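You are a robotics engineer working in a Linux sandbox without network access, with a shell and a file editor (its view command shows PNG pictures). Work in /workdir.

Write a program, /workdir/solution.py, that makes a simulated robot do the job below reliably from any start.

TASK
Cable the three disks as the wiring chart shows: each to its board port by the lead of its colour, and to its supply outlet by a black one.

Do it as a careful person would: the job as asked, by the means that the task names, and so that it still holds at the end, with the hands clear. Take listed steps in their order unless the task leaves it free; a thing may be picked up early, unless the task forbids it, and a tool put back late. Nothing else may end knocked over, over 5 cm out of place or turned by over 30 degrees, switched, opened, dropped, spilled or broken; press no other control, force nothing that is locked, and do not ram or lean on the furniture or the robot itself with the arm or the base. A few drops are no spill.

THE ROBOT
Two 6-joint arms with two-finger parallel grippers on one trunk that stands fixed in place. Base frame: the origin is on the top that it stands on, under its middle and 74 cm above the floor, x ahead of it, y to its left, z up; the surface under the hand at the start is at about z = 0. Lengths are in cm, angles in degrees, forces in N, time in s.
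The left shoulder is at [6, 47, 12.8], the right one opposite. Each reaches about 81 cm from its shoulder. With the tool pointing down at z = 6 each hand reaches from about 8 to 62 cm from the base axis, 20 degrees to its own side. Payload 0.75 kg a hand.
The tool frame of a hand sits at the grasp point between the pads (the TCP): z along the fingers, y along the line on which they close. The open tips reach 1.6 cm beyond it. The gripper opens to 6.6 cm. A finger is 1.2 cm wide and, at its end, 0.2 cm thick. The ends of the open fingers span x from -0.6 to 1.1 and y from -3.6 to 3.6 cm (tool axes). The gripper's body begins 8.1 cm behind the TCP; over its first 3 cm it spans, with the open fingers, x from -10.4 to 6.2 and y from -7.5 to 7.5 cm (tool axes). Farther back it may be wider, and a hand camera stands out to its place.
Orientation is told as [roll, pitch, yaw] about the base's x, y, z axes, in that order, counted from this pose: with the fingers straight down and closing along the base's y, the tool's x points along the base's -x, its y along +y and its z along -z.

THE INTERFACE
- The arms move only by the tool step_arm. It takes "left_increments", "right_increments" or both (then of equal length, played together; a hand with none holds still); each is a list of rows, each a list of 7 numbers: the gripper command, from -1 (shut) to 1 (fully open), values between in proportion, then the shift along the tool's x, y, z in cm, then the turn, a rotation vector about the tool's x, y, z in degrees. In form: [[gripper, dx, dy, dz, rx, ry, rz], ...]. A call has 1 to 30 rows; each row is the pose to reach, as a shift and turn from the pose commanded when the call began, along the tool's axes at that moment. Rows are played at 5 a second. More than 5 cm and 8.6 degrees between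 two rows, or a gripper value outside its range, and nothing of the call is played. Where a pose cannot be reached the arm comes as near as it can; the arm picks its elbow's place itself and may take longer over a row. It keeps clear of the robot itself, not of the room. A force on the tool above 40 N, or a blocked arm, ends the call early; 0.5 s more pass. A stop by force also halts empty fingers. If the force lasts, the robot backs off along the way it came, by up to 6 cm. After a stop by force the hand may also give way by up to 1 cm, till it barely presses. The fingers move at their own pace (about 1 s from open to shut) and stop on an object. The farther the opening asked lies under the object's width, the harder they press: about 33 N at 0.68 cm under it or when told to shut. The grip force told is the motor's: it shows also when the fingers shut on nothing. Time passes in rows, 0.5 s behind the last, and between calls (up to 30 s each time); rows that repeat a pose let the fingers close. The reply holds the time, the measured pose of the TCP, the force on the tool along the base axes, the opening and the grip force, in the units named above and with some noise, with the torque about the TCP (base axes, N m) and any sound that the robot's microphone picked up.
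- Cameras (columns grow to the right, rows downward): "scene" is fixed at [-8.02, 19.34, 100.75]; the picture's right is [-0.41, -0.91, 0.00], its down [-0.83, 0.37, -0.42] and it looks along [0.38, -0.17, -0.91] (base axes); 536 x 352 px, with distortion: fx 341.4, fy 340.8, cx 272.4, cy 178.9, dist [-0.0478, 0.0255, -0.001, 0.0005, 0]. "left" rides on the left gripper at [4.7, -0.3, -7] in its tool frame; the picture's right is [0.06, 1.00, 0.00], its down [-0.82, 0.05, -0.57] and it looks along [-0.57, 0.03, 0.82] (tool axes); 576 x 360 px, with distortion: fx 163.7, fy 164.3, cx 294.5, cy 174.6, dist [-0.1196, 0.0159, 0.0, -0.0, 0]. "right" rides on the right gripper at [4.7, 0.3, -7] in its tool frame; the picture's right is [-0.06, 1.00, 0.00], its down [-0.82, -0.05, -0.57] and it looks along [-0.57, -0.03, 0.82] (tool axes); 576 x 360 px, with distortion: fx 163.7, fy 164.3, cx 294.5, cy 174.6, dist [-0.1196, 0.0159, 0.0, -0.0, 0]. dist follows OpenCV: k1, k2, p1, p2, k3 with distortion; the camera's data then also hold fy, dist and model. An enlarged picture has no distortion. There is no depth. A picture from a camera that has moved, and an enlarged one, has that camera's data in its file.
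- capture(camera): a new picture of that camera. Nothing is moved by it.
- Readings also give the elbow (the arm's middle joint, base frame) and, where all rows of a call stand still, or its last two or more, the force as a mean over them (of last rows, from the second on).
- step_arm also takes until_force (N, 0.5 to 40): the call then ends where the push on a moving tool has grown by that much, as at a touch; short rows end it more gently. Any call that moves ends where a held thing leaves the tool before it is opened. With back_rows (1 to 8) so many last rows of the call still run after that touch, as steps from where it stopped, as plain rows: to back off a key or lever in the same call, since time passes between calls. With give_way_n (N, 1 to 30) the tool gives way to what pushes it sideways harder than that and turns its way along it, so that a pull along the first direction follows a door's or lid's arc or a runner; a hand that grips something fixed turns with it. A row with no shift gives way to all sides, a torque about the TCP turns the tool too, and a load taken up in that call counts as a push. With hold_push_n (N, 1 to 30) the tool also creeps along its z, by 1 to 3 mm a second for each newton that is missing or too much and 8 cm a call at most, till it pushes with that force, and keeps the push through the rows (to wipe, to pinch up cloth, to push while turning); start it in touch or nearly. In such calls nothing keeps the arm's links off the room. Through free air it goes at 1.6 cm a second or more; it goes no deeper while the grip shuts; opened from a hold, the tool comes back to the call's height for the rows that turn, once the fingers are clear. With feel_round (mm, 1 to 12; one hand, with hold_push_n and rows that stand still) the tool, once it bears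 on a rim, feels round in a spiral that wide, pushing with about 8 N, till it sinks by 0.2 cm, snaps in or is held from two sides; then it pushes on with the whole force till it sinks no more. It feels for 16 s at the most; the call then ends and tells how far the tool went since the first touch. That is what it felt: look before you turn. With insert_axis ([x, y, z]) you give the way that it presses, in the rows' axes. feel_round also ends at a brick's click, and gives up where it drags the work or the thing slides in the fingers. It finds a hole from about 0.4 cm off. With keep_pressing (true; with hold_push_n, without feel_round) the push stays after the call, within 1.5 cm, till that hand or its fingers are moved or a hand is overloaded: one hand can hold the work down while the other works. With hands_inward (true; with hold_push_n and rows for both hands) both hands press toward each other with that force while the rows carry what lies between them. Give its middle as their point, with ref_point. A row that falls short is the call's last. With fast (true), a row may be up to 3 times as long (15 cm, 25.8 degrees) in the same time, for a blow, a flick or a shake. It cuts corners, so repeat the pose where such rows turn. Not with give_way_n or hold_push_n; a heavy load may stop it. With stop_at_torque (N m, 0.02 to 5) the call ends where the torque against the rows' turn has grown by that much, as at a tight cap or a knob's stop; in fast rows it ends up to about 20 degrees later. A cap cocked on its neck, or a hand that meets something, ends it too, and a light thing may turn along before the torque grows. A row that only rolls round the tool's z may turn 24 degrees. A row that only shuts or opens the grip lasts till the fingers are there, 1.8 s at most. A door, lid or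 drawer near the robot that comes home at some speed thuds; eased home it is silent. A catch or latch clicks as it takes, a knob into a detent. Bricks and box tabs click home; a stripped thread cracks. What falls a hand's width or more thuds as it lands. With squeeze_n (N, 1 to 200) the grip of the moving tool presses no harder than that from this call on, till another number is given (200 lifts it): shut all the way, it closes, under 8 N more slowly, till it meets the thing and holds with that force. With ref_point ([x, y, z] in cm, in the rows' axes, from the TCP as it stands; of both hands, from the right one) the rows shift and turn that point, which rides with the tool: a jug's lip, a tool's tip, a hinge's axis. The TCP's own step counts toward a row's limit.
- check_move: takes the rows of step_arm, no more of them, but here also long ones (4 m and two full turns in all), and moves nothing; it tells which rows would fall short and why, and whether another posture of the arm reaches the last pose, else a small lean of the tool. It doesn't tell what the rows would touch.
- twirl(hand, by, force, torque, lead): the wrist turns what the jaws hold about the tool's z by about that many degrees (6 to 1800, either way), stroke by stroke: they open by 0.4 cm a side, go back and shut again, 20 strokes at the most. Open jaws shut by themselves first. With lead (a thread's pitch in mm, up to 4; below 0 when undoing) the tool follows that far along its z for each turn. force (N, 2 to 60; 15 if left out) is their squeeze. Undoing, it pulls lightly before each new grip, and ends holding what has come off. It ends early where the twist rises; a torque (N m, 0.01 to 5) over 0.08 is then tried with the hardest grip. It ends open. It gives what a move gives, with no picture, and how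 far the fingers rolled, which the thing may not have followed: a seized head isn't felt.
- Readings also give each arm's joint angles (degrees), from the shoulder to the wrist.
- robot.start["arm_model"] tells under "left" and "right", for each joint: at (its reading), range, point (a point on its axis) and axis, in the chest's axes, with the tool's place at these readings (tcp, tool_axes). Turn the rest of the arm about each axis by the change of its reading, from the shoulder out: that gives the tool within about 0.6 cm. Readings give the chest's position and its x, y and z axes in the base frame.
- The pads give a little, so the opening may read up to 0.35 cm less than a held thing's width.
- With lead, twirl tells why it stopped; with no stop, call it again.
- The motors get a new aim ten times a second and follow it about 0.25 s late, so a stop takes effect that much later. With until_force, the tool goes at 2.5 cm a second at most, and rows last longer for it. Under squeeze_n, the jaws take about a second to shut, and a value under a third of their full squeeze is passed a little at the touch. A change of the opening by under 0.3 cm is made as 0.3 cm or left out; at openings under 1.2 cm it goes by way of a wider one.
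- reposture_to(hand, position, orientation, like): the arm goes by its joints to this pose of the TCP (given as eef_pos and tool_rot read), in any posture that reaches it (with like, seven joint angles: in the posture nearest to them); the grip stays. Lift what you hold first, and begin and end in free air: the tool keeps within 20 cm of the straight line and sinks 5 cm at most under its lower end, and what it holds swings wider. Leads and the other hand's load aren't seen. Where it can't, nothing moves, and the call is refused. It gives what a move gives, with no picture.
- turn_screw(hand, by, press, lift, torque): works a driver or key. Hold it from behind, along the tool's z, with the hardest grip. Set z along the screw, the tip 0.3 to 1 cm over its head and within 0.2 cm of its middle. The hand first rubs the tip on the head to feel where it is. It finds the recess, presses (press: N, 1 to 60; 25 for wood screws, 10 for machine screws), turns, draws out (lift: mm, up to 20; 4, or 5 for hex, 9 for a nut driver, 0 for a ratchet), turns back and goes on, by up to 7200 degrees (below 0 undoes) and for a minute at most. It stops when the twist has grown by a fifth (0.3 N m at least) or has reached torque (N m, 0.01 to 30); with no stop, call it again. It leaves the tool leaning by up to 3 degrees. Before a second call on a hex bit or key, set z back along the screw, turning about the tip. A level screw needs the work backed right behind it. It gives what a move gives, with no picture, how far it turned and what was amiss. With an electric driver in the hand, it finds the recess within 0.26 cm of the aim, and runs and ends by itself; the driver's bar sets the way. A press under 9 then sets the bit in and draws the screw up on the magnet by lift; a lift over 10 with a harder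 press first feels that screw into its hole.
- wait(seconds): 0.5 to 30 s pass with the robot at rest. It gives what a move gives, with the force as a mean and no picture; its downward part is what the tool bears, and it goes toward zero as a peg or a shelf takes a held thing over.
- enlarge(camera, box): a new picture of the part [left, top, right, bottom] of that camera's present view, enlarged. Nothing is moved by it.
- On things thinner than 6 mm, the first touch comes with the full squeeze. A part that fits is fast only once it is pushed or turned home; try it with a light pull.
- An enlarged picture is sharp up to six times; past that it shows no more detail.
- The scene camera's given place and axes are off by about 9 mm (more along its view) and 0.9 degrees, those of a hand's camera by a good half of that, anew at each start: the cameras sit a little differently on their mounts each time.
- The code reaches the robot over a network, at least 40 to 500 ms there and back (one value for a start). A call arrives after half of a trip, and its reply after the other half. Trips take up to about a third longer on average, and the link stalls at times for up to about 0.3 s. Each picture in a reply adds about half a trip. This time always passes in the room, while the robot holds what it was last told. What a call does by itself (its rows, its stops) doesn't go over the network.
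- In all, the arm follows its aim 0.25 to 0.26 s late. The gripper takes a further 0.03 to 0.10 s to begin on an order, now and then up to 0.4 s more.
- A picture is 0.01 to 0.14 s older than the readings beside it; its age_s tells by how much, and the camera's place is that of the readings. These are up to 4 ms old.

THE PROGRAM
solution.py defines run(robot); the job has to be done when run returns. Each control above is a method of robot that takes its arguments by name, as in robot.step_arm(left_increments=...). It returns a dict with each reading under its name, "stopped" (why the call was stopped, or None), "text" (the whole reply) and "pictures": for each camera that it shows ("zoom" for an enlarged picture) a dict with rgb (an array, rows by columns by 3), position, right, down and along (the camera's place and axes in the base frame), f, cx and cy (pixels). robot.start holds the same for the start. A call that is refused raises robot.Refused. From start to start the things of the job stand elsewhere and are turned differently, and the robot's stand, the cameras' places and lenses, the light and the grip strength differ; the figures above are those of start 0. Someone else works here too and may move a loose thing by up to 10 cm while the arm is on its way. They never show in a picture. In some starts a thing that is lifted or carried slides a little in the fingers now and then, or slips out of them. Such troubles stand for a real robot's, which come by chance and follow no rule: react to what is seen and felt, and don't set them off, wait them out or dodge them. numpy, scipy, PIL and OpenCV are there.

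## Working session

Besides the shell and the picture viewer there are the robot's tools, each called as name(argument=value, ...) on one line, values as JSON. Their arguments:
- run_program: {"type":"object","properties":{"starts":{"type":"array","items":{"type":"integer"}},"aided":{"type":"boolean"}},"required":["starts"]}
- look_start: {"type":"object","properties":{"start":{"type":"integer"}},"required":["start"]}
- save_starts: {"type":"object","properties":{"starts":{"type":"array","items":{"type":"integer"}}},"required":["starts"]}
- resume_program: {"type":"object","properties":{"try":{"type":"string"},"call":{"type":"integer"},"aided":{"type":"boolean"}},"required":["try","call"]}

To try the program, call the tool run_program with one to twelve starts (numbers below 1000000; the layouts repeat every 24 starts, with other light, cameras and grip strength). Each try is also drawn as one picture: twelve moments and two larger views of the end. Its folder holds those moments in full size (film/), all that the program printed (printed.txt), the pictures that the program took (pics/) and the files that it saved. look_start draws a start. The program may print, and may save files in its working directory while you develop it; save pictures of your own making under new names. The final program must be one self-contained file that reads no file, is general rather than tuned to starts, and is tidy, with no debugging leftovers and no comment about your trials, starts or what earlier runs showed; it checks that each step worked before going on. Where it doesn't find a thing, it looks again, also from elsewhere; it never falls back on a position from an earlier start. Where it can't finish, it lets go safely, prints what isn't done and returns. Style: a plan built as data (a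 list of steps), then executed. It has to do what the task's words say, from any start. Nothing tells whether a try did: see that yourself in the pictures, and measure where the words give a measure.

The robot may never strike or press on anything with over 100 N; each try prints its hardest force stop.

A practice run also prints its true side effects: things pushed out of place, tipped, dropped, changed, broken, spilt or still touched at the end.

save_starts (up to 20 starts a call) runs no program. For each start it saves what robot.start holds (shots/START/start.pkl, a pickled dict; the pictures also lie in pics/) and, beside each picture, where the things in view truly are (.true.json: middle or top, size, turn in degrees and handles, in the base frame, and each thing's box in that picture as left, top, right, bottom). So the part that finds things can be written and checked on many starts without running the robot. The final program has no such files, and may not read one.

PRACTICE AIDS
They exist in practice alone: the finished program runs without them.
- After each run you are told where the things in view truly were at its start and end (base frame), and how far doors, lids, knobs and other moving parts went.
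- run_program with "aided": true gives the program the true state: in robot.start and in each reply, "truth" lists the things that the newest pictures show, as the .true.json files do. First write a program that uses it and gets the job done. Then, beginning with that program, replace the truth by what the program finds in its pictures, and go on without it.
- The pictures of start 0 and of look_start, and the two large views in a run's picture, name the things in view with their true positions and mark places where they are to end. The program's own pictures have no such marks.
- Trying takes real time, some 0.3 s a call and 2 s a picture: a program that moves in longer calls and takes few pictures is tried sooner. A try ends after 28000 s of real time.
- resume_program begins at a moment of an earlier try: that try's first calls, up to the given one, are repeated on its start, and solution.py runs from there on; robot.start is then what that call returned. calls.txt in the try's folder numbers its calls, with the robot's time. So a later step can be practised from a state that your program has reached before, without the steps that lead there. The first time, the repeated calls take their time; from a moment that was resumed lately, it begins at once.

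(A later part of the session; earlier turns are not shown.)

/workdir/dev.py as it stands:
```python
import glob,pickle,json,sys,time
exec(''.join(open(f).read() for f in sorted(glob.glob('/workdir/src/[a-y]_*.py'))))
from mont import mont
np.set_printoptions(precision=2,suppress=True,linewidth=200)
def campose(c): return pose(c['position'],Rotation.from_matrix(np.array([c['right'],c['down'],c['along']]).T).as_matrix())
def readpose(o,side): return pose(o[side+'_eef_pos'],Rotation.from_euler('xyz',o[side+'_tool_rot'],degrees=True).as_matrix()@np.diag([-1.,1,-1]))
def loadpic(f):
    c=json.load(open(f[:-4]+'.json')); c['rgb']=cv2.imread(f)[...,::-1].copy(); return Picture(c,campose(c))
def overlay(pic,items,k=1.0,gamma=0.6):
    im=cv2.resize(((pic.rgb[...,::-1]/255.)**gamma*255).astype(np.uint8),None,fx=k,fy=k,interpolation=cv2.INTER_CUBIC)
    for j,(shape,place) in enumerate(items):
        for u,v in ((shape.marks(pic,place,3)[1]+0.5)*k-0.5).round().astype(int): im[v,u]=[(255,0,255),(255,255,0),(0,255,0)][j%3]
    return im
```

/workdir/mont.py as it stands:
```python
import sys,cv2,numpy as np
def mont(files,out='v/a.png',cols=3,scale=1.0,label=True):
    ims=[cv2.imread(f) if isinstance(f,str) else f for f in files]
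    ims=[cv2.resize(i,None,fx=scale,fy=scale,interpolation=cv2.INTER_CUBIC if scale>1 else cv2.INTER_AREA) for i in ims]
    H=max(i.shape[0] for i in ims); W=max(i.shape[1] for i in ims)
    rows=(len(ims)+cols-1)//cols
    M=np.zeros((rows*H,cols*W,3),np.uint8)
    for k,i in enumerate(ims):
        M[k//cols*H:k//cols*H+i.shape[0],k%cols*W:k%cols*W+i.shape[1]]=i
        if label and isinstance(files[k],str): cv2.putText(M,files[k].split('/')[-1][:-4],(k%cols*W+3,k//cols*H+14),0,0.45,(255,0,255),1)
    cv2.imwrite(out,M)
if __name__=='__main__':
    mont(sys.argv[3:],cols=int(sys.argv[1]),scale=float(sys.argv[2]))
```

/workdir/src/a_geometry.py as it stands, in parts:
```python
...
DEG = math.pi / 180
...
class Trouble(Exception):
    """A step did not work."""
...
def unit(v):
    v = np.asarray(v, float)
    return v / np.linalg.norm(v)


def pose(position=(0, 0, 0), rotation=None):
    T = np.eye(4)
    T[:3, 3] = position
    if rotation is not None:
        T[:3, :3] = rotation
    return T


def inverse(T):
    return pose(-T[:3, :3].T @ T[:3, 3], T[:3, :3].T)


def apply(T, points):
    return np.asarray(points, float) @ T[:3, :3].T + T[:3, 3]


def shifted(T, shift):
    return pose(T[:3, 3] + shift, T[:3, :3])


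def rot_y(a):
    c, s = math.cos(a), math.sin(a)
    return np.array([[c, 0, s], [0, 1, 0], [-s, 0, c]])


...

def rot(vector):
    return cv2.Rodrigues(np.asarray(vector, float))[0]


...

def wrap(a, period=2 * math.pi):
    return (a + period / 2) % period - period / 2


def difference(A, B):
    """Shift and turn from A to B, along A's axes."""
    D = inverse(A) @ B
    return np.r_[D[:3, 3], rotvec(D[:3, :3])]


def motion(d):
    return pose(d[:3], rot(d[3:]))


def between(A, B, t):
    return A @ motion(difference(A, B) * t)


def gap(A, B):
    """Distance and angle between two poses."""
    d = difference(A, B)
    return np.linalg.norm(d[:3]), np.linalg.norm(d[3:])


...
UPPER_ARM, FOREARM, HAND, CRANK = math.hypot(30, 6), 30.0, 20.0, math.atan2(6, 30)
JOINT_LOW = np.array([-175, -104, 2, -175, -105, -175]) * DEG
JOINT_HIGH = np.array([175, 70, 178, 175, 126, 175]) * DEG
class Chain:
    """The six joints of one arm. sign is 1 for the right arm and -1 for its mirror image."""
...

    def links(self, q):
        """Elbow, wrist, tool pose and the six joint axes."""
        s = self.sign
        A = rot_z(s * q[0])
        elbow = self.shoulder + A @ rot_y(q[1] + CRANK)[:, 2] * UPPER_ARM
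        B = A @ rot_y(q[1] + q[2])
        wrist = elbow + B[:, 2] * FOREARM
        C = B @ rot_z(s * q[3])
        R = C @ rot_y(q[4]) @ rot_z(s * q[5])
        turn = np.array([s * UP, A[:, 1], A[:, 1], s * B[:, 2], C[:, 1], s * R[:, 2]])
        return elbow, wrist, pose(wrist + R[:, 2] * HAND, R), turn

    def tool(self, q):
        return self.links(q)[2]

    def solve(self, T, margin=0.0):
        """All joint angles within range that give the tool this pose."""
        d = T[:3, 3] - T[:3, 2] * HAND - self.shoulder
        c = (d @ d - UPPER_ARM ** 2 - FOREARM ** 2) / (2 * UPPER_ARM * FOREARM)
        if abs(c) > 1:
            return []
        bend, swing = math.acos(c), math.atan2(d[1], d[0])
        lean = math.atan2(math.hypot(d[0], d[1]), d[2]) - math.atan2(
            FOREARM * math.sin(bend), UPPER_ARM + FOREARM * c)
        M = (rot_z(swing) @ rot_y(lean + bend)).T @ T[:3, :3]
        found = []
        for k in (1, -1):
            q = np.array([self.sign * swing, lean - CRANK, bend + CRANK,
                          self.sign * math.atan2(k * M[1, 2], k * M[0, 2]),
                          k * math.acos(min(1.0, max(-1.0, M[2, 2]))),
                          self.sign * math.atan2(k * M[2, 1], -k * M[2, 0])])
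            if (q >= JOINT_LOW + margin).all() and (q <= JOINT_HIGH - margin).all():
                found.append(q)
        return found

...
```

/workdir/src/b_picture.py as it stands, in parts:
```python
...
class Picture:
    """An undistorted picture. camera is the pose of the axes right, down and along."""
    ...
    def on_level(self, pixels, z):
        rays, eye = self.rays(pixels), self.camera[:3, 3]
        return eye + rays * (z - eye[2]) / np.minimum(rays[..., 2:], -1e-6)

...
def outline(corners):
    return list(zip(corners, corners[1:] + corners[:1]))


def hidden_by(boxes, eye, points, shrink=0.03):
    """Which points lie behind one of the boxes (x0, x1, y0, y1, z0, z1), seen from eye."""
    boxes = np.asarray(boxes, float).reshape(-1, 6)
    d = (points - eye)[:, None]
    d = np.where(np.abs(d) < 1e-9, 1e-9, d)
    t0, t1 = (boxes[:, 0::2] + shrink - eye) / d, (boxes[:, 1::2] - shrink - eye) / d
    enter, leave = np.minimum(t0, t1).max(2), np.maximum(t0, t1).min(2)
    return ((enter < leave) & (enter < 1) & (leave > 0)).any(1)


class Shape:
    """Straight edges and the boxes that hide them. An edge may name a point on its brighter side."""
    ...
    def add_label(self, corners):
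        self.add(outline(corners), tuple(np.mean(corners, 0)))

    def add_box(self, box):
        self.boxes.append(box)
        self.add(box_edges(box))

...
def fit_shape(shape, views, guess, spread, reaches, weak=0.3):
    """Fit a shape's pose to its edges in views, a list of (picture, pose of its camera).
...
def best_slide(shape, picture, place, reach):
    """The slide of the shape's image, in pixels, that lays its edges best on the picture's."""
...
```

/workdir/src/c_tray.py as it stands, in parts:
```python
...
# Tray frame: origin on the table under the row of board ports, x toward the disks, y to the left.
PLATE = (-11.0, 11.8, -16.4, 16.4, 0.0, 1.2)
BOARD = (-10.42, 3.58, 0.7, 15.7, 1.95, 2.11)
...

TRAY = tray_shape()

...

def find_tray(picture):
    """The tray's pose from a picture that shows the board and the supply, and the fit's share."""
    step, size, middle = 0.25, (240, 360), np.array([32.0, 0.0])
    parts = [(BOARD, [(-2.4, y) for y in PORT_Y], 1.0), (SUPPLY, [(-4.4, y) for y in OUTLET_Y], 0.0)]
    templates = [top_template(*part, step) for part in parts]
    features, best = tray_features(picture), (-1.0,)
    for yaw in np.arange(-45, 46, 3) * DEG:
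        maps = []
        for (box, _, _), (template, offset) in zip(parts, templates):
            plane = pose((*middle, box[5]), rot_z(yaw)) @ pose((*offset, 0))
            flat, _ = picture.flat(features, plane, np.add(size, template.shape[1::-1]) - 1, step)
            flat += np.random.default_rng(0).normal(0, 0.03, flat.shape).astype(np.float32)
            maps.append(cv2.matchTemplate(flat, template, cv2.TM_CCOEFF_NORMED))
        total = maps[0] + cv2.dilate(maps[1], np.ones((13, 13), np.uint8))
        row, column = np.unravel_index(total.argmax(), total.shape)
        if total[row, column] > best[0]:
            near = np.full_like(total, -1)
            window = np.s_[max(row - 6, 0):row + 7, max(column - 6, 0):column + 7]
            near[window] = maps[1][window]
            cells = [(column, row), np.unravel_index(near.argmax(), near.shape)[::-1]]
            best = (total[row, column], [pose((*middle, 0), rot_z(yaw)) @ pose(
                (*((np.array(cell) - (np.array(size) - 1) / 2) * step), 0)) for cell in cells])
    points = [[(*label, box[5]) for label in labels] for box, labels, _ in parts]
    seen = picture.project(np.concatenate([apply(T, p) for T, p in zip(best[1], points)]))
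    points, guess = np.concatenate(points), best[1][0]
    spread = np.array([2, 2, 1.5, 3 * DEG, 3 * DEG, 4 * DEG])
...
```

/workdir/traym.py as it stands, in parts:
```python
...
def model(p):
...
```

View /workdir/v/a.png

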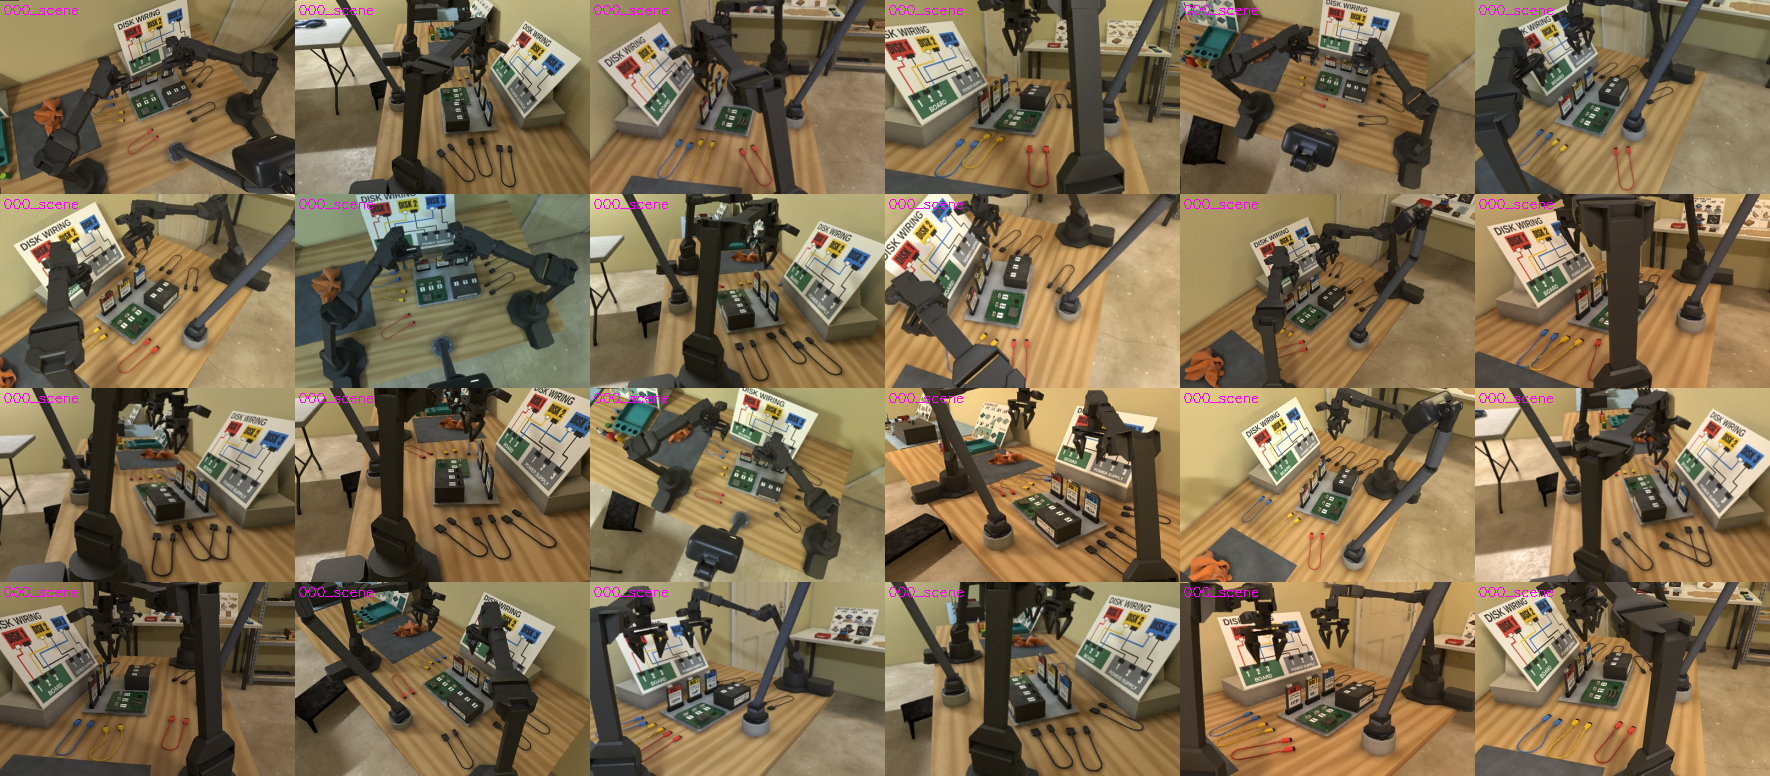

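```bash
cd /workdir && python3 - <<'EOF'
s=open('src/a_geometry.py').read()
a=s.index('def rot_y(a):'); b=s.index('def rot(vector):')
s=s[:a]+'''def rot_in_plane(a, i, j):
    R = np.zeros(np.shape(a) + (3, 3))
    R[..., i, i] = R[..., j, j] = np.cos(a)
    R[..., j, i], R[..., i, j], R[..., 3 - i - j, 3 - i - j] = np.sin(a), -np.sin(a), 1.0
    return R


def rot_y(a):
    return rot_in_plane(a, 2, 0)


def rot_z(a):
    return rot_in_plane(a, 0, 1)


def pointing(azimuth, pitch):
    """Axes whose z points down, swung up by pitch toward the azimuth, with y level."""
    return rot_z(azimuth) @ rot_y(math.pi - pitch)


'''+s[b:]
a=s.index('    def links(self, q):'); b=s.index('    def solve(self')
s=s[:a]+'''    def links(self, q):
        """Elbow, wrist, TCP and tool axes for one set of joint angles or for rows of them."""
        q = np.transpose(q)
        swing = rot_z(self.sign * q[0])
        elbow = self.shoulder + (swing @ rot_y(q[1] + CRANK))[..., 2] * UPPER_ARM
        forearm = swing @ rot_y(q[1] + q[2])
        wrist = elbow + forearm[..., 2] * FOREARM
        R = forearm @ rot_z(self.sign * q[3]) @ rot_y(q[4]) @ rot_z(self.sign * q[5])
        return elbow, wrist, wrist + R[..., 2] * HAND, R

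    def tool(self, q):
        return pose(*self.links(q)[2:])

'''+s[b:]
s=s.replace('def solve(self, T, margin=0.0):\n        """All joint angles within range that give the tool this pose."""','def solve(self, T):\n        """The two sets of joint angles that give the tool this pose, or none."""')
a=s.index('        found = []\n        for k in (1, -1)')
s=s[:a]+'''        return [np.array([self.sign * swing, lean - CRANK, bend + CRANK,
                          self.sign * math.atan2(k * M[1, 2], k * M[0, 2]),
                          k * math.acos(min(1.0, max(-1.0, M[2, 2]))),
                          self.sign * math.atan2(k * M[2, 1], -k * M[2, 0])]) for k in (1, -1)]


'''
open('src/a_geometry.py','w').write(s)

s=open('src/c_tray.py').read()
a=s.index('PLATE = ('); b=s.index('TRAY = tray_shape()')
s=s[:a]+'''PLATE = (-11.06, 11.83, -16.47, 16.47, 0.0, 0.86)
BOARD = (-10.38, 3.58, 0.72, 15.70, 1.63, 1.79)
SUPPLY = (-10.35, -0.44, -15.67, -2.23, 0.86, 7.10)
HEAT_SINK = (-9.39, -5.8, 9.07, 13.0, 1.79, 3.24)
PORT_Y = (12.7, 8.2, 3.7)
OUTLET_Y = (-4.51, -9.01, -13.51)
DISK_Y = (10.5, 0.0, -10.5)
DISK_X, DISK_TOP = 8.89, 11.15


def level_rectangle(x0, x1, y0, y1, z):
    return [(x0, y0, z), (x0, y1, z), (x1, y1, z), (x1, y0, z)]


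def tray_shape():
    shape = Shape()
    for box in (PLATE, BOARD, SUPPLY):
        shape.add_box(box)
    shape.boxes.append(HEAT_SINK)
    for y in PORT_Y:
        shape.add_label(level_rectangle(-3.51, -1.27, y - 1.12, y + 1.12, BOARD[5]))
        shape.add_box((-0.43, 0.43, y - 0.9, y + 0.9, BOARD[5], 2.65))
    for y in OUTLET_Y:
        shape.add_label(level_rectangle(-5.41, -3.37, y - 1.01, y + 1.01, SUPPLY[5]))
        shape.boxes.append((-2.63, -1.47, y - 0.9, y + 0.9, SUPPLY[5], 7.96))
    for y in DISK_Y:
        shape.add_label([(8.41, y + side * 3.02, z) for side, z in ((-1, 3.14), (1, 3.14), (1, 10.71), (-1, 10.71))])
        shape.add_box((8.42, 9.36, y - 3.5, y + 3.5, 2.72, DISK_TOP))
        shape.add_box((8.13, 9.65, y - 3.8, y + 3.8, PLATE[5], 2.72))
        shape.add_box((8.46, 9.32, y + 0.9, y + 2.7, DISK_TOP, 11.99))
        shape.boxes.append((8.46, 9.32, y - 2.75, y - 0.05, DISK_TOP, 11.99))
    return shape


'''+s[b:]
s=s.replace("def find_tray(picture):","def find_tray(picture, middle):").replace("step, size, middle = 0.25, (240, 360), np.array([32.0, 0.0])","step, size = 0.33, (130, 200)").replace("np.arange(-45, 46, 3)","np.arange(-36, 37, 4)").replace("(13, 13)","(11, 11)").replace("max(row - 6, 0):row + 7, max(column - 6, 0):column + 7","max(row - 5, 0):row + 6, max(column - 5, 0):column + 6")
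open('src/c_tray.py','w').write(s)
EOF
cat > src/e_arm.py <<'EOF'
# ---------------------------------------------------------------- the arms

OPEN, TIP = 6.6, 1.6
SIGHT = rot_y(-8 * DEG)[:, 2]  # the camera's line of sight past the fingers, in the tool's axes
# By how much the command must lead a joint that falls or rises, for friction and weight.
LEAD_FALLING = np.array([-0.12, -1.5, -0.6, -0.4, -0.35, -0.1]) * DEG
LEAD_RISING = np.array([0.12, -0.2, -0.2, 0.1, 0.3, 0.1]) * DEG
JOINT_MARGIN = np.array([4, 4, 22, 4, 4, 4]) * DEG


def camera_pose(data):
    return pose(data["position"], Rotation.from_matrix(
        np.column_stack([data["right"], data["down"], data["along"]])).as_matrix())


def finger_corners(opening, side):
    """The corners of a fingertip's outline as its camera sees it, from outside to inside."""
    y = opening / 2
    return [(1.02, side * (y + 1.57), TIP - 3), (0.52, side * y, TIP),
            (-0.52, side * y, TIP), (-2.0, side * (y + 0.41), TIP - 4)]


def finger_shape(opening):
    shape = Shape()
    for side in (1, -1):
        corners = finger_corners(opening, side)
        for edge, outside in zip(outline(corners), ((3, 0, 5), (0, 0, 5), (-2, 0, 0))):
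            shape.add([edge], outside)
    return shape


class Arm:
    """One arm: what it was told, what it reads, and where its fingers and its camera truly are.

    The true joint angles are the readings plus offsets; bend leads from the tool frame that they
    give to the hand's frame at the fingers; mount is the camera's pose in the hand's frame."""

    def __init__(self, side, start):
        self.side, self.lens = side, start["pictures"][side]
        shoulder = np.add(start["chest position"], start["arm_model"][side]["point"][1])
        self.chain = Chain(shoulder, 1 if side == "right" else -1)
        self.offsets, self.bend = np.zeros(6), np.eye(4)
        self.read(start)
        self.given_mount = self.mount = inverse(self.reading) @ camera_pose(self.lens)
        self.opening = self.width
        self.take_command_from_reading()

    def read(self, reply):
        def value(name):
            return np.array(reply[f"{self.side}_{name}"], float)

        turn = Rotation.from_euler("xyz", value("tool_rot"), degrees=True).as_matrix()
        self.reading = pose(value("eef_pos"), turn @ pointing(0, 0))
        self.joints = np.delete(value("joint angles"), 2) * DEG
        self.width, self.force = float(value("gripper_width")), value("contact_force")

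    def take_command_from_reading(self):
        self.command, self.lead = self.reading, np.zeros(6)
        self.told = min(self.chain.solve(self.reading) or [self.joints],
                        key=lambda q: np.abs(q - self.joints).sum())

    def truly(self, reading, joints):
        """The hand's pose for a reading of the tool's pose and of the joints."""
        return reading @ inverse(self.chain.tool(joints)) @ self.hand_at(joints + self.offsets)

    def hand_at(self, angles):
        return self.chain.tool(angles) @ self.bend

    @property
    def hand(self):
        return self.truly(self.reading, self.joints)

    @property
    def aim(self):
        """The true joint angles that the present command stands for."""
        return self.told + self.offsets

    def postures(self, hand, near=None, slack=1.0):
        """The joint angles within range that put the hand at this pose, nearest first."""
        near = self.aim if near is None else near
        low, high = JOINT_LOW + JOINT_MARGIN * slack, JOINT_HIGH - 4 * DEG * slack
        found = [q for q in self.chain.solve(hand @ inverse(self.bend))
                 if (q - self.offsets > low).all() and (q - self.offsets < high).all()]
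        return sorted(found, key=lambda q: np.abs(q - near).sum())

    def track(self, hands, start=None, slack=1.0):
        """Joint angles along straight lines through these poses, or None if the arm can't follow."""
        path = [self.aim if start is None else start]
        for goal in hands:
            origin = self.hand_at(path[-1])
            distance, angle = gap(origin, goal)
            count = math.ceil(max(distance / 1.5, angle / (5 * DEG), 1))
            for k in range(1, count + 1):
                found = self.postures(between(origin, goal, k / count), path[-1], slack)
                if not found or np.abs(found[0] - path[-1]).max() > 35 * DEG:
                    return None
                path.append(found[0])
        return np.array(path)

    def rows(self, path):
        """Rows of step_arm for a path of true joint angles, and the state after each of them."""
        told, lead, rows, states = self.told, self.lead, [], []
        for angles in path:
            lead = np.clip(lead + 3 * (angles - self.offsets - told), LEAD_FALLING, LEAD_RISING)
            told = angles - self.offsets
            command = self.chain.tool(told + lead)
            step = difference(self.command, command)
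            rows.append([self.opening / OPEN * 2 - 1, *step[:3].tolist(), *(step[3:] / DEG).tolist()])
            states.append((told, lead, command))
        return rows, states

    def watching(self, target, azimuth, pitch, distance):
        """The hand's pose in which its camera looks past the fingers at a target."""
        R = pointing(azimuth, pitch)
        return pose(target - R @ (self.mount[:3, 3] + distance * SIGHT), R)

    def frame(self, points):
        """The box round these points in the camera's own picture."""
        lens = self.lens
        local = apply(inverse(self.hand @ self.mount), points)
        xy = local[:, :2] / np.maximum(local[:, 2:], 1.0)
        r2 = np.minimum((xy ** 2).sum(1, keepdims=True), 6)
        pixels = xy * (1 + lens["dist"][0] * r2 + lens["dist"][1] * r2 ** 2) * lens["f"] + (lens["cx"], lens["cy"])
        size = np.array(lens["rgb"].shape[1::-1], float)
        low, high = np.clip(pixels.min(0), 0, size), np.clip(pixels.max(0), 0, size)
        half = size * max(((high - low) / size).max(), 1 / 6) / 2
        middle = np.clip((low + high) / 2, half, size - half)
        return np.r_[middle - half, middle + half].tolist()

    def cover_fingers(self, picture):
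        for side in (1, -1):
            corners = picture.pixels(apply(inverse(self.mount), finger_corners(self.width, side)))
            inner = corners[3] + unit(corners[3] - corners[2]) * 1500
            polygon = np.vstack([corners[0] + (side * 1500, 0), corners, inner, inner + (side * 1500, 0)])
            polygon = polygon.round().astype(np.int32)
            cv2.fillPoly(picture.covered, [polygon], 1)
            cv2.polylines(picture.covered, [polygon], True, 1, 5)

    def find_mount(self, pictures):
        """Tie the camera to the open fingers, from like pictures of them against unlike grounds."""
        first = pictures[0]
        rgb = np.max([picture.rgb for picture in pictures], axis=0)
        picture = Picture({"rgb": rgb, "f": first.f, "cx": first.centre[0], "cy": first.centre[1]}, self.given_mount)
        shape, best = finger_shape(self.width), (-1.0, None)
        for depth in np.arange(-2.0, 2.01, 0.2):
            place = pose((0, 0, depth)) @ inverse(self.given_mount)
            slide, score = best_slide(shape, picture, place, 96)
            if score > best[0]:
                best = (score, shifted(place, (*(slide * apply(place, (0, 0, TIP))[2] / picture.f), 0)))
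        spread = np.array([1, 1, 1, 0.02 * DEG, 0.02 * DEG, 0.02 * DEG])
        place, _ = fit_shape(shape, [(picture, np.eye(4))], best[1], spread, (12, 8, 6))
        spread[3:] = 0.4 * DEG
        place, share = fit_shape(shape, [(picture, np.eye(4))], place, spread, (4, 3, 2))
        if share < 0.6:
            raise Trouble(f"the {self.side} camera doesn't show its fingers clearly")
        self.mount = inverse(place)
        return picture


def calibrate(arms, sightings, tray):
    """Fit the arms' offsets and the tray's pose to sightings of the tray; returns that pose.

    A sighting holds the arm, its reading, its joint readings and the tray's pose in its camera."""
    spread = np.r_[[0.6, 0.3, 0.5, 1, 1, 1], [0.15] * 3, [0.3] * 3] * np.r_[[2 * DEG] * 6, [1] * 3, [DEG] * 3]
    middle = pose((0, 0, 4))

    def adopt(x):
        for arm, part in zip(arms, x[4:].reshape(2, 12) * spread):
            arm.offsets, arm.bend = part[:6], motion(part[6:])
        return pose((tray[0, 3] + x[0], tray[1, 3] + x[1], x[2]), rot_z(x[3] * DEG + yaw_of(tray)))

    def residuals(x):
        place = adopt(x) @ middle
        errors = np.array([difference(place, arm.truly(reading, joints) @ arm.mount @ seen @ middle)
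                           for arm, reading, joints, seen in sightings]) / np.r_[[0.15] * 3, [0.35 * DEG] * 3]
        return np.r_[(errors / (1 + errors ** 2 / 9) ** 0.25).ravel(), x[2] / 0.2, x[4:]]

    return adopt(least_squares(residuals, np.zeros(28), max_nfev=8, x_scale=1.0, diff_step=None).x)


EOF
cat > src/f_room.py <<'EOF'
# ---------------------------------------------------------------- free space

# Boxes that the arms keep out of: in the tray's frame, and in the base frame while that is unknown.
FIXED = [PLATE[:5] + (BOARD[5],), HEAT_SINK, SUPPLY, (8.1, 9.7, -14.3, 14.3, 0, 12.0),
         (15.5, 60, -21, 21, 0, 14), (20, 60, -21, 21, 0, 24), (25, 60, -21, 21, 0, 36)]
WIRING = [(-6, 12, -16, 16, 0, 19)]
UNKNOWN = [(12, 80, -45, 25, 0, 13), (45, 80, -45, 25, 0, 24), (50, 80, -45, 25, 0, 36)]
POLE = (np.zeros(3), np.array([-25.0, 0, 60]), 4.5)
LEAD_SPAN = 24.0  # the greatest distance between the ends of a lead that leaves it slack


def hand_spheres(opening):
    """Spheres (x, y, z, radius) in the tool's axes that together stand for the hand."""
    y = opening / 2
    half = [(x, y + out, z, r) for width, out, z, r in (
        (0.4, 0.1, 1.4, 0.2), (0.9, 0.4, -0.2, 0.4), (1.4, 0.8, -2.2, 0.7), (2.0, 1.3, -4.8, 1.0))
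        for x in (-width, width)]
    half += [(x, y, z, 0.8) for y in (1.4, 4.2, 6.9) for x, z in ((-1.6, -7.9), (1.6, -7.9), (-2.4, -9.3), (2.4, -9.3))]
    half += [(-10.9, 1.1, -11.0, 1.1), (-7.8, 1.1, -12.2, 1.4), (-10.4, 1.1, -13.4, 1.3), (0, 1, -13, 4), (0, 1, -18, 4)]
    return np.array(half + [(x, -y, z, r) for x, y, z, r in half] + [(5.1, 0, -8.1, 1.1)])


def spheres(arm, angles, opening=None):
    """The centres of the spheres that stand for an arm, for rows of joint angles, and their radii."""
    elbow, wrist, tcp, R = arm.chain.links(angles)
    hand = hand_spheres(max(arm.width, arm.opening) if opening is None else opening)
    t = np.linspace(0.2, 1, 5)[:, None]
    centres = [tcp[:, None] + apply(arm.bend, hand[:, :3]) @ R.transpose(0, 2, 1),
               elbow[:, None] + t * (wrist - elbow)[:, None],
               arm.chain.shoulder + t * (elbow - arm.chain.shoulder)[:, None]]
    return np.concatenate(centres, 1), np.r_[hand[:, 3], [4.2] * 10]


def box_distances(boxes, points):
    boxes = np.asarray(boxes, float)
    beyond = np.maximum(boxes[:, 0::2] - points[..., None, :], points[..., None, :] - boxes[:, 1::2])
    return (np.linalg.norm(np.maximum(beyond, 0), axis=-1) + np.minimum(beyond.max(-1), 0)).min(-1)


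class Room:
    """Tells how far the arms are from the furniture and from each other, and finds ways for them."""

    def __init__(self, arms):
        self.arms, self.tray, self.wired = arms, None, False
        self.random = np.random.default_rng(0)

    def distances(self, points, wiring=False):
        """From points to the nearest fixed thing."""
        foot, top, radius = POLE
        along = np.clip((points - foot) @ unit(top - foot), 0, None)
        pole = np.linalg.norm(points - foot - along[..., None] * unit(top - foot), axis=-1) - radius
        if self.tray is None:
            boxes = box_distances(UNKNOWN, points)
        else:
            boxes = box_distances(FIXED + WIRING * (wiring and self.wired), apply(inverse(self.tray), points))
        return np.minimum(np.minimum(pole, boxes), points[..., 2])

    def clearance(self, paths, wiring=False, alone=False, opening=None):
        """The least gap at each row of paths, a dict of rows of joint angles for the arms that move."""
        bodies = {arm: spheres(arm, np.atleast_2d(paths[arm]), opening) if arm in paths
                  else spheres(arm, arm.aim[None]) for arm in self.arms}
        gaps = [(self.distances(bodies[arm][0], wiring) - bodies[arm][1]).min(1) for arm in paths]
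        if not alone:
            (a, ra), (b, rb) = bodies.values()
            square = (a * a).sum(2)[:, :, None] + (b * b).sum(2)[:, None] - 2 * a @ b.transpose(0, 2, 1)
            gaps.append((np.sqrt(np.maximum(square, 0)) - ra[:, None] - rb).min((1, 2)) - 1.0)
        return np.min(gaps, axis=0)

    def way(self, goals, tether=None):
        """Corners of a free way to goals, a dict of joint angles; None if there is none.

        tether tells, for a dict of paths, how much slack a lead has at each row."""
        arms = list(goals)
        start, end = np.concatenate([arm.aim for arm in arms]), np.concatenate([goals[arm] for arm in arms])
        low, high = (np.concatenate([limit + arm.offsets for arm in arms])
                     for limit in (JOINT_LOW + JOINT_MARGIN, JOINT_HIGH - 4 * DEG))
        weights = np.tile([45, 45, 35, 14, 20, 10], len(arms))

        def split(rows):
            return dict(zip(arms, np.split(rows, len(arms), axis=1)))

        def room_left(rows):
            paths = split(rows)
            slack = tether(paths) if tether else np.full(len(rows), 9.0)
            return np.array([self.clearance(paths) - 2.5, self.clearance(paths, True, True), slack])

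        def length(corners):
            return np.linalg.norm(np.diff(corners, axis=0) * weights, axis=1)

        def free(corners):
            marks = np.r_[0, np.cumsum(length(corners))]
            for spacing in (12.0, 1.5):
                at = np.linspace(0, marks[-1], int(marks[-1] / spacing) + 3)[1:-1]
                rows = np.column_stack([np.interp(at, marks, column) for column in corners.T])
                needed = np.minimum(np.minimum(ends[:, :1] + at * 0.08, ends[:, 1:] + (marks[-1] - at) * 0.08) - 0.3, 0)
                if (room_left(rows) < needed).any():
                    return False
            return True

        ends = room_left(np.array([start, end]))
        for spread, count in ((0, 0), (6, 1), (12, 1), (20, 1), (10, 2), (20, 2), (30, 3)):
            shares = np.sort(self.random.uniform(0, 1, (120 if count else 1, count, 1)), axis=1)
            vias = start + shares * (end - start)
            vias = np.clip(vias + self.random.normal(0, spread, vias.shape) / weights, low, high)
            for corners in sorted((np.vstack([start, via, end]) for via in vias), key=lambda c: length(c).sum()):
                if free(corners):
                    return split(corners)
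        return None


EOF
cat > src/g_body.py <<'EOF'
# ---------------------------------------------------------------- moving and looking

def cube(centre, half):
    return np.asarray(centre, float) + np.array(list(itertools.product((-1, 1), repeat=3))) * half


def timed(paths, speed):
    """Rows along paths, a dict of corners in joint angles, that start and end gently."""
    count = len(next(iter(paths.values())))
    at = np.linspace(0, count - 1, max(60, 3 * count))

    def rows_at(marks):
        return {arm: np.column_stack([np.interp(marks, np.arange(count), column) for column in np.transpose(corners)])
                for arm, corners in paths.items()}

    cost = np.full(len(at) - 1, 1e-6)
    for arm, rows in rows_at(at).items():
        _, _, tcp, R = arm.chain.links(rows)
        turn = np.linalg.norm(np.diff(R, axis=0), axis=(1, 2)) / math.sqrt(2)
        cost = np.max([cost, np.linalg.norm(np.diff(tcp, axis=0), axis=1) / speed, turn / (6.5 * DEG),
                       np.abs(np.diff(rows, axis=0)).max(1) / (9 * DEG)], axis=0)
    total = np.r_[0, np.cumsum(cost)]
    t = np.linspace(0, 1, math.ceil(total[-1] * 1.4) + 1)[1:]
    return rows_at(np.interp((t - 0.4 * np.sin(2 * math.pi * t) / (2 * math.pi)) * total[-1], total, at))


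class Body:
    """Both arms, with the moves and looks that the job is made of."""

    def __init__(self, robot):
        self.robot = robot
        self.left, self.right = self.arms = [Arm(side, robot.start) for side in ("left", "right")]
        self.room, self.sightings = Room(self.arms), []

    def other(self, arm):
        return self.right if arm is self.left else self.left

    def read(self, reply):
        for arm in self.arms:
            arm.read(reply)
        return reply

    def synchronise(self, arm):
        """Give the arm a known command: the pose in which it is."""
        reading = arm.reading
        turn = Rotation.from_matrix(reading[:3, :3] @ pointing(0, 0)).as_euler("xyz", degrees=True)
        arm.take_command_from_reading()
        self.read(self.robot.reposture_to(hand=arm.side, position=reading[:3, 3].tolist(), orientation=turn.tolist()))

    def play(self, paths, hold=0, **options):
        """Play rows of true joint angles. Raises Trouble if the robot stops on the way."""
        paths = {arm: np.vstack([rows] + [rows[-1]] * hold) for arm, rows in paths.items()}
        for first in range(0, len(next(iter(paths.values()))), 30):
            parts = {arm: arm.rows(rows[first:first + 30]) for arm, rows in paths.items()}
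            reply = self.read(self.robot.step_arm(
                **{f"{arm.side}_increments": rows for arm, (rows, _) in parts.items()}, **options))
            for arm, (_, states) in parts.items():
                arm.told, arm.lead, arm.command = states[-1]
            if reply["stopped"]:
                for arm in paths:
                    arm.take_command_from_reading()
                raise Trouble(f"the arm stopped: {reply['stopped']}")
        return reply

    def travel(self, goals, tether=None, speed=3.2):
        """Take arms to goals, a dict of joint angles, round whatever is in the way."""
        corners = self.room.way(goals, tether)
        if corners is None:
            raise Trouble("there is no free way for the arm")
        self.play(timed(corners, speed), hold=1)

    def glide(self, arm, *hands, speed=2.5):
        """Move the hand on straight lines through these poses."""
        path = arm.track(hands, slack=0.3)
        if path is None:
            raise Trouble(f"the {arm.side} arm can't reach")
        return self.play(timed({arm: path}, speed), hold=1)

    def nudge(self, arm, goal, speed=1.2):
        """Move the hand by what it lacks to this pose."""
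        return self.glide(arm, goal @ inverse(arm.hand) @ arm.hand_at(arm.aim), speed=speed)

    def grip(self, arm, opening, **options):
        arm.opening = float(np.clip(opening, 0, OPEN))
        row = [arm.opening / OPEN * 2 - 1] + [0.0] * 6
        self.read(self.robot.step_arm(**{f"{arm.side}_increments": [row] * 3}, **options))

    def wait(self, seconds):
        self.read(self.robot.wait(seconds=seconds))

    def look(self, arm, points=None, box=None):
        """An enlarged picture of these points, with the fingers and the other arm marked as covering."""
        data = self.robot.enlarge(camera=arm.side, box=box or arm.frame(points))["pictures"]["zoom"]
        arm.reading = camera_pose(data) @ inverse(arm.given_mount)
        picture = Picture(data, arm.hand @ arm.mount)
        arm.cover_fingers(picture)
        other = self.other(arm)
        centres, radii = spheres(other, (other.joints + other.offsets)[None])
        for local, radius in zip(apply(inverse(picture.camera), centres[0]), radii):
            if local[2] > max(radius + 1, 0.3 * np.linalg.norm(local)):
                size = (radius + 0.4) * picture.f * np.linalg.norm(local) / local[2] ** 2
                cv2.circle(picture.covered, picture.pixels(local).round().astype(int).tolist(), round(size), 1, -1)
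        return picture

    def free_posture(self, arm, hands, margin=2.5, alone=False):
        """The joint angles for the first of these poses that is in reach and in free space."""
        for hand in hands:
            for angles in arm.postures(hand):
                if self.room.clearance({arm: angles}, alone=alone)[0] > margin:
                    return angles
        return None


EOF
python3 - <<'EOF'
s=open('/workdir/src/a_geometry.py').read()
s=s.replace('''def wrap(a,''','''def yaw_of(T):
    return math.atan2(T[1, 0], T[0, 0])


def wrap(a,''')
open('/workdir/src/a_geometry.py','w').write(s)
EOF
cat > build.sh <<'EOF'
#!/bin/sh
# build.sh [experiment.py]: concatenates the sources (and an experiment that overrides run) to solution.py
cd /workdir; cat src/[a-y]_*.py "$@" > solution.py; python3 -m py_compile solution.py
EOF
chmod +x build.sh
python3 - <<'EOF'
import pickle,json
for s in range(24):
    t=[x for x in json.load(open(f'/workdir/shots/{s}/pics/000_scene.true.json'))+json.load(open(f'/workdir/shots/{s}/pics/000_left.true.json'))+json.load(open(f'/workdir/shots/{s}/pics/000_right.true.json')) if 'plug' in x['name']]
    u=sorted({(x['name'][:3],x['centre'][0],x['centre'][1],round(x['yaw'])) for x in t})
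    print(s,' '.join(f'{n}({a:.0f},{b:.0f},{c})' for n,a,b,c in u))
EOF
```

```text
Traceback (most recent call last):
  File "<stdin>", line 3, in <module>
TypeError: unsupported operand type(s) for +: 'dict' and 'dict'
```

```bash
cd /workdir && python3 - <<'EOF'
import pickle,json
d=json.load(open(f'/workdir/shots/0/pics/000_scene.true.json')); print(d.keys())
for s in range(24):
    t=[x for c in ('scene','left','right') for x in json.load(open(f'/workdir/shots/{s}/pics/000_{c}.true.json'))['things'] if 'plug' in x['name']]
    u=sorted({(x['name'][:3],x['centre'][0],x['centre'][1],round(x['yaw'])) for x in t})
    print(s,' '.join(f'{n}({a:.0f},{b:.0f},{c})' for n,a,b,c in u))
EOF
```

```text
dict_keys(['time_s', 'things'])
0 bla(12,-17,-86) bla(17,-17,-86) bla(30,-31,-66) bla(34,-29,-66) blu(39,22,96) blu(44,21,71) red(12,6,102) red(16,8,102) yel(28,20,71) yel(32,18,71)
1 bla(17,-32,-62) bla(21,-29,-62) bla(30,-28,-90) bla(35,-28,-92) blu(39,14,100) blu(43,15,101) red(24,21,113) red(29,21,89) yel(34,19,101) yel(38,21,84)
2 bla(19,-31,-70) bla(23,-30,-71) bla(31,-28,-102) bla(36,-29,-104) blu(40,19,78) blu(45,18,78) red(16,18,119) red(20,20,119) yel(32,17,86) yel(37,17,86)
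3 bla(13,-18,-76) bla(17,-17,-76) bla(31,-28,-94) bla(36,-28,-94) blu(39,18,91) blu(43,18,91) red(17,17,101) red(22,18,101) yel(32,14,84) yel(37,13,75)
4 bla(13,-16,-73) bla(18,-15,-73) bla(30,-24,-104) bla(35,-25,-104) blu(45,23,82) blu(50,22,82) red(18,9,85) red(23,8,85) yel(28,25,93) yel(33,26,73)
5 bla(1,-20,-121) bla(20,-30,-100) bla(24,-31,-100) bla(32,-27,-98) blu(30,18,94) blu(35,18,94) red(-2,9,124) red(2,12,124) yel(20,20,95) yel(25,19,81)
6 bla(14,-24,-66) bla(18,-22,-66) bla(31,-27,-85) bla(36,-26,-85) blu(43,24,114) blu(47,26,113) red(9,14,80) red(14,13,80) yel(30,22,82) yel(34,21,82)
7 bla(20,-32,-74) bla(24,-31,-74) bla(31,-36,-75) bla(36,-35,-75) blu(40,14,98) blu(45,15,84) red(15,12,107) red(20,13,107) yel(28,14,65) yel(33,12,65)
8 bla(19,-30,-87) bla(24,-30,-87) bla(31,-28,104) bla(36,-26,71) blu(51,12,60) blu(55,10,60) red(17,15,114) red(21,17,114) yel(31,18,98) yel(36,18,98)
9 bla(6,-9,-106) bla(10,-10,-107) bla(26,-24,-108) bla(30,-25,-108) blu(40,22,130) blu(44,25,171) red(12,19,107) red(16,20,107) yel(24,22,168) yel(28,21,104)
10 bla(10,-19,-105) bla(15,-21,-105) bla(24,-27,-95) bla(28,-28,-95) blu(49,10,108) blu(54,12,108) red(18,20,15) red(22,18,55) yel(30,18,106) yel(34,18,139)
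11 bla(20,-26,-83) bla(25,-25,-83) bla(30,-24,-88) bla(35,-24,-88) blu(40,24,103) blu(44,24,-85) red(20,20,107) red(25,22,106) yel(31,24,-34) yel(36,24,67)
12 bla(23,-31,-109) bla(28,-32,-109) bla(31,-28,-90) bla(35,-28,-95) blu(42,14,108) blu(46,16,108) red(22,19,-58) red(27,19,91) yel(32,19,105) yel(36,19,143)
13 bla(19,-32,-57) bla(23,-29,-61) bla(31,-31,-90) bla(36,-31,-89) blu(41,17,74) blu(46,16,74) red(19,17,125) red(23,20,125) yel(31,19,102) yel(35,21,83)
14 bla(11,-18,-114) bla(16,-20,-114) bla(26,-27,-89) bla(30,-27,-89) blu(33,26,90) blu(38,26,68) red(5,16,98) red(10,17,98) yel(22,21,93) yel(27,21,93)
15 bla(19,-23,-96) bla(24,-24,-96) bla(30,-23,-94) bla(35,-23,-94) blu(44,23,118) blu(48,25,118) red(19,26,89) red(23,24,97) yel(31,24,112) yel(35,25,112)
16 bla(21,-50,-112) bla(26,-52,-112) bla(32,-49,-92) bla(36,-50,-92) blu(51,-6,90) blu(56,-6,90) red(17,-3,118) red(21,-0,118) yel(32,-4,78) yel(37,-5,78)
17 bla(15,-30,-64) bla(19,-28,-64) bla(31,-35,-43) bla(35,-31,-47) blu(44,14,112) blu(48,16,112) red(17,15,76) red(22,14,76) yel(27,15,91) yel(31,15,91)
18 bla(9,-19,-119) bla(13,-22,-119) bla(30,-28,-117) bla(34,-30,-117) blu(40,18,85) blu(45,17,85) red(9,13,79) red(14,12,79) yel(30,19,95) yel(34,20,84)
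19 bla(9,-19,-105) bla(13,-21,-105) bla(30,-30,-96) bla(34,-31,-96) blu(39,19,91) blu(44,19,80) red(9,11,82) red(14,10,82) yel(30,19,114) yel(35,21,114)
20 bla(3,-17,-106) bla(8,-18,-106) bla(25,-24,-101) bla(29,-25,-101) blu(35,23,73) blu(40,21,73) red(18,21,92) red(22,21,92) yel(26,21,90) yel(31,21,90)
21 bla(21,-28,-89) bla(26,-28,-89) bla(31,-31,-104) bla(36,-32,-104) blu(42,7,60) blu(46,5,60) red(19,20,92) red(24,20,77) yel(30,15,103) yel(35,16,103)
22 bla(22,-28,-105) bla(26,-30,-105) bla(30,-29,-89) bla(35,-29,-89) blu(40,17,96) blu(44,18,96) red(16,20,63) red(21,18,63) yel(29,18,70) yel(34,18,78)
23 bla(11,-17,-61) bla(16,-14,-61) bla(30,-24,-92) bla(35,-24,-92) blu(39,25,88) blu(43,24,74) red(14,24,74) red(19,22,74) yel(28,25,85) yel(33,24,74)
```

```bash
cd /workdir && cat > src/h_survey.py <<'EOF'
# ---------------------------------------------------------------- getting to know the place

FINGER_BOX = [186, 66, 402, 201]
REST = np.array([12, -22, 105, 0, 88, 12]) * DEG


def rest(body, *arms):
    body.travel({arm: REST + arm.offsets for arm in arms})


def outward(arm):
    """The azimuth from the middle of the table to the arm's own side."""
    return -arm.chain.sign * 90 * DEG


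def watch(body, arm, target, azimuth, pitch, distance):
    """Bring the camera to about this view of a target. Tells whether there is such a view."""
    hands = (arm.watching(target, azimuth + turn * DEG, pitch + tilt * DEG, distance * stretch)
             for stretch in (1, 1.2, 0.85, 1.45) for tilt in (0, -12, 12, -25, 25)
             for turn in (0, -20, 20, -45, 45, -75, 75))
    angles = body.free_posture(arm, hands, 4.0)
    if angles is not None:
        body.travel({arm: angles})
    return angles is not None


def sight_tray(body, arm, picture):
    """Find the tray in a picture and use that to correct the arm's model. Tells whether it did."""
    room, share = body.room, 0.0
    if any(sighting[0] is arm for sighting in body.sightings):
        slide, _ = best_slide(TRAY, picture, inverse(picture.camera) @ room.tray, 32)
        turn = pose(rotation=rot(np.array([-slide[1], slide[0], 0]) / picture.f))
        tray, share = fit_shape(TRAY, [(picture, picture.camera)], picture.camera @ turn @ inverse(picture.camera) @ room.tray,
                                np.array([1, 1, 1, 2 * DEG, 2 * DEG, 2 * DEG]), (9, 7, 5, 4, 3, 2, 2))
    if share < 0.55:
        tray, share = find_tray(picture, picture.on_level(picture.size / 2, 4)[:2])
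    if share < 0.55:
        return False
    body.sightings.append((arm, arm.reading, arm.joints, inverse(picture.camera) @ tray))
    room.tray = calibrate(body.arms, body.sightings, tray if room.tray is None else room.tray)
    return True


def tray_points(tray):
    return apply(tray, cube((0, 0, 6), (12, 17, 6)))


def locate_tray(body):
    """Look for the tray from above, in one place after another."""
    for arm, x, y in ((body.right, 28, -8), (body.left, 28, 4), (body.right, 28, -24), (body.left, 28, 18),
                      (body.right, 16, -14), (body.left, 16, 8), (body.right, 40, -14)):
        if watch(body, arm, (x, y, 0), 0, 0, 40):
            if sight_tray(body, arm, body.look(arm, cube((x, y, 0), (13, 34, 0)))):
                return
            rest(body, arm)
    raise Trouble("the tray is nowhere to be seen")


def learn_arm(body, arm):
    """Look at the tray and at the fingers in several postures, and correct the arm's model by that."""
    side, fingers, seen = -arm.chain.sign, [], 0
    rest(body, body.other(arm))
    for target, azimuth, pitch, distance in (
            ((-3, 0, 3), 0, 0, 34), ((-2, 2 * side, 4), -40 * side, 22, 27), ((0, 4 * side, 4), 90 * side, -32, 28),
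            ((1, 4 * side, 5), -8 * side, 42, 25), ((-2, 0, 4), 50 * side, -10, 30)):
        tray = body.room.tray
        if watch(body, arm, apply(tray, target), yaw_of(tray) + azimuth * DEG, pitch * DEG, distance):
            seen += sight_tray(body, arm, body.look(arm, tray_points(tray)))
            fingers.append(body.look(arm, box=FINGER_BOX))
    if seen < 2:
        raise Trouble(f"the {arm.side} camera doesn't find the tray")
    arm.find_mount(fingers)
    body.room.tray = calibrate(body.arms, body.sightings, body.room.tray)


EOF
cat > x3.py <<'EOF'
import pickle,time
np.set_printoptions(precision=2,suppress=True,linewidth=200)
def run(robot):
    t0=time.process_time()
    body=Body(robot); log=[]; out=dict(log=log)
    look=body.look
    def spy(arm,*a,**k):
        p=look(arm,*a,**k); log.append(dict(side=arm.side,reading=arm.reading,joints=arm.joints,data=dict(rgb=p.rgb,f=p.f,cx=p.centre[0],cy=p.centre[1]),covered=np.packbits(p.covered),tag=tag[0] if 'box' not in k else 'fingers')); return p
    body.look=spy; tag=['tray']
    for arm in body.arms: body.synchronise(arm)
    rest(body,*body.arms)
    locate_tray(body)
    for arm in (body.right,body.left):
        learn_arm(body,arm)
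        tag[0]='leads'; s=-arm.chain.sign
        for dy in (24,36):
            tray=body.room.tray; c=apply(tray,(0,s*dy,0)); c[0]=27
            if watch(body,arm,c,outward(arm),-12*DEG,40):
                for dx in (-16,16): body.look(arm,cube(c+(dx,0,0),(22,12,0)))
            else: print('no view')
        tag[0]='tray'
    for a in body.arms: print(a.side,'off',a.offsets/DEG,'bend',difference(np.eye(4),a.bend)/[1,1,1,DEG,DEG,DEG],'mount',difference(a.given_mount,a.mount)/[1,1,1,DEG,DEG,DEG])
    T=body.room.tray; print('tray',T[:3,3],round(yaw_of(T)/DEG,1),len(body.sightings),'cpu',round(time.process_time()-t0))
    E=np.array([difference(T@pose((0,0,4)),arm.truly(r,j)@arm.mount@seen@pose((0,0,4))) for arm,r,j,seen in body.sightings])/[1,1,1,DEG,DEG,DEG]; print('rms',np.sqrt((E**2).mean(0)))
    out.update(tray=T,arms={a.side:dict(offsets=a.offsets,bend=a.bend,mount=a.mount,given=a.given_mount) for a in body.arms},sight=[(a.side,r,j,s) for a,r,j,s in body.sightings])
    for c in ('scene','left','right'): out['truth_'+c]=robot.capture(camera=c).get('truth')
    out['truth0']=robot.start.get('truth')
    pickle.dump(out,open('survey.pkl','wb'))
EOF
./build.sh x3.py; python3 - <<'EOF'
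s=open('/workdir/src/b_picture.py').read()
s=s.replace('''    boxes = np.asarray(boxes, float).reshape(-1, 6)
''','''    boxes = np.asarray(boxes, float).reshape(-1, 6)
''')
open('/workdir/src/b_picture.py','w').write(s)
EOF
```

```text
(no output)
```

run_program(starts=[0], aided=true)

```text
start 0: the program ran to its end; ended at 104 s after 54 calls; force stops 0; side effects: none; picture: runs/016_start0/film.png
truly, at the start (base frame, cm): red data lead middle [11.9, 16.0, 0.2]; red data plug middle [11.5, 6.5, 0.4], turned 102.0 degrees; red data plug middle [16.2, 7.5, 0.4], turned 102.0 degrees; black power lead middle [15.4, -26.2, 0.3]; black power plug middle [12.4, -17.1, 0.4], turned -86.0 degrees; black power plug middle [17.2, -16.8, 0.6], turned -86.0 degrees; yellow data lead middle [33.0, 27.6, 0.2]; yellow data plug middle [27.8, 19.7, 0.4], turned 71.0 degrees; yellow data plug middle [32.3, 18.1, 0.4], turned 71.0 degrees; black power lead middle [35.9, -38.6, 0.3]; black power plug middle [30.0, -31.2, 0.4], turned -66.0 degrees; black power plug middle [34.3, -29.2, 0.6], turned -66.0 degrees; blue data lead middle [42.3, 29.7, 0.2]; blue data plug middle [38.9, 21.8, 0.4], turned 96.0 degrees; blue data plug middle [43.7, 21.0, 0.4], turned 71.0 degrees; black power lead middle [43.3, -35.7, 0.3]
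truly, at the end (base frame, cm): red data lead middle [11.9, 16.0, 0.2]; red data plug middle [11.5, 6.5, 0.4], turned 102.0 degrees; red data plug middle [16.2, 7.5, 0.4], turned 102.0 degrees; black power lead middle [15.4, -26.2, 0.3]; black power plug middle [12.4, -17.1, 0.4], turned -86.0 degrees; black power plug middle [17.2, -16.8, 0.6], turned -86.0 degrees; yellow data lead middle [33.0, 27.6, 0.2]; yellow data plug middle [27.8, 19.7, 0.4], turned 71.0 degrees; yellow data plug middle [32.3, 18.1, 0.4], turned 71.0 degrees; black power lead middle [35.9, -38.6, 0.3]; black power plug middle [30.0, -31.2, 0.4], turned -66.0 degrees; black power plug middle [34.3, -29.2, 0.6], turned -66.0 degrees; blue data lead middle [42.3, 29.7, 0.2]; blue data plug middle [38.9, 21.8, 0.4], turned 96.0 degrees; blue data plug middle [43.7, 21.0, 0.4], turned 71.0 degrees; black power lead middle [43.3, -35.7, 0.3]
left off [ 0.79  0.15 -0.51 -2.57  1.76 -1.7 ] bend [0.22 0.02 0.05 0.23 0.02 0.04] mount [-0.07  0.36  0.8   0.21 -0.01  0.12]
right off [ 1.42  0.2  -0.1  -3.27  0.23  3.06] bend [ 0.28  0.06  0.09 -0.17 -0.13  0.07] mount [ 0.01  0.95  0.51  0.39  0.09 -0.25]
tray [34.29 -5.05  0.07] 0.4 11 cpu 8
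rms [0.03 0.05 0.04 0.13 0.15 0.08]
```

```bash
cd /workdir && cat >> dev.py <<'EOF'
class FakeRobot:
    def __init__(s,n): s.start=pickle.load(open(f'/workdir/shots/{n%24}/start.pkl','rb'))
def load_survey(d,n):
    o=pickle.load(open(d+'/survey.pkl','rb')); body=Body(FakeRobot(n)); body.room.tray=o['tray']; pics=[]
    for a in body.arms:
        m=o['arms'][a.side]; a.offsets,a.bend,a.mount,a.given_mount=m['offsets'],m['bend'],m['mount'],m['given']
    for e in o['log']:
        a=getattr(body,e['side']); p=Picture(e['data'],a.truly(e['reading'],e['joints'])@a.mount); p.tag=e['tag']; p.side=e['side']; p.e=e
        p.covered=np.unpackbits(e['covered'])[:p.covered.size].reshape(p.covered.shape); pics.append(p)
    return o,body,pics
def covshow(im,p):
    k=im.shape[0]/p.covered.shape[0]; c,_=cv2.findContours(p.covered.copy(),cv2.RETR_LIST,cv2.CHAIN_APPROX_SIMPLE); cv2.drawContours(im,[(x*k).astype(np.int32) for x in c],-1,(255,255,0),1); return im
EOF
python3 - <<'EOF'
from dev import *
o,body,pics=load_survey('runs/016_start0',0)
mont([covshow(overlay(p,[(TRAY,inverse(p.camera)@o['tray'])]),p) for p in pics if p.tag!='fingers'],cols=4,scale=0.8)
EOF
```

```text
(no output)
```

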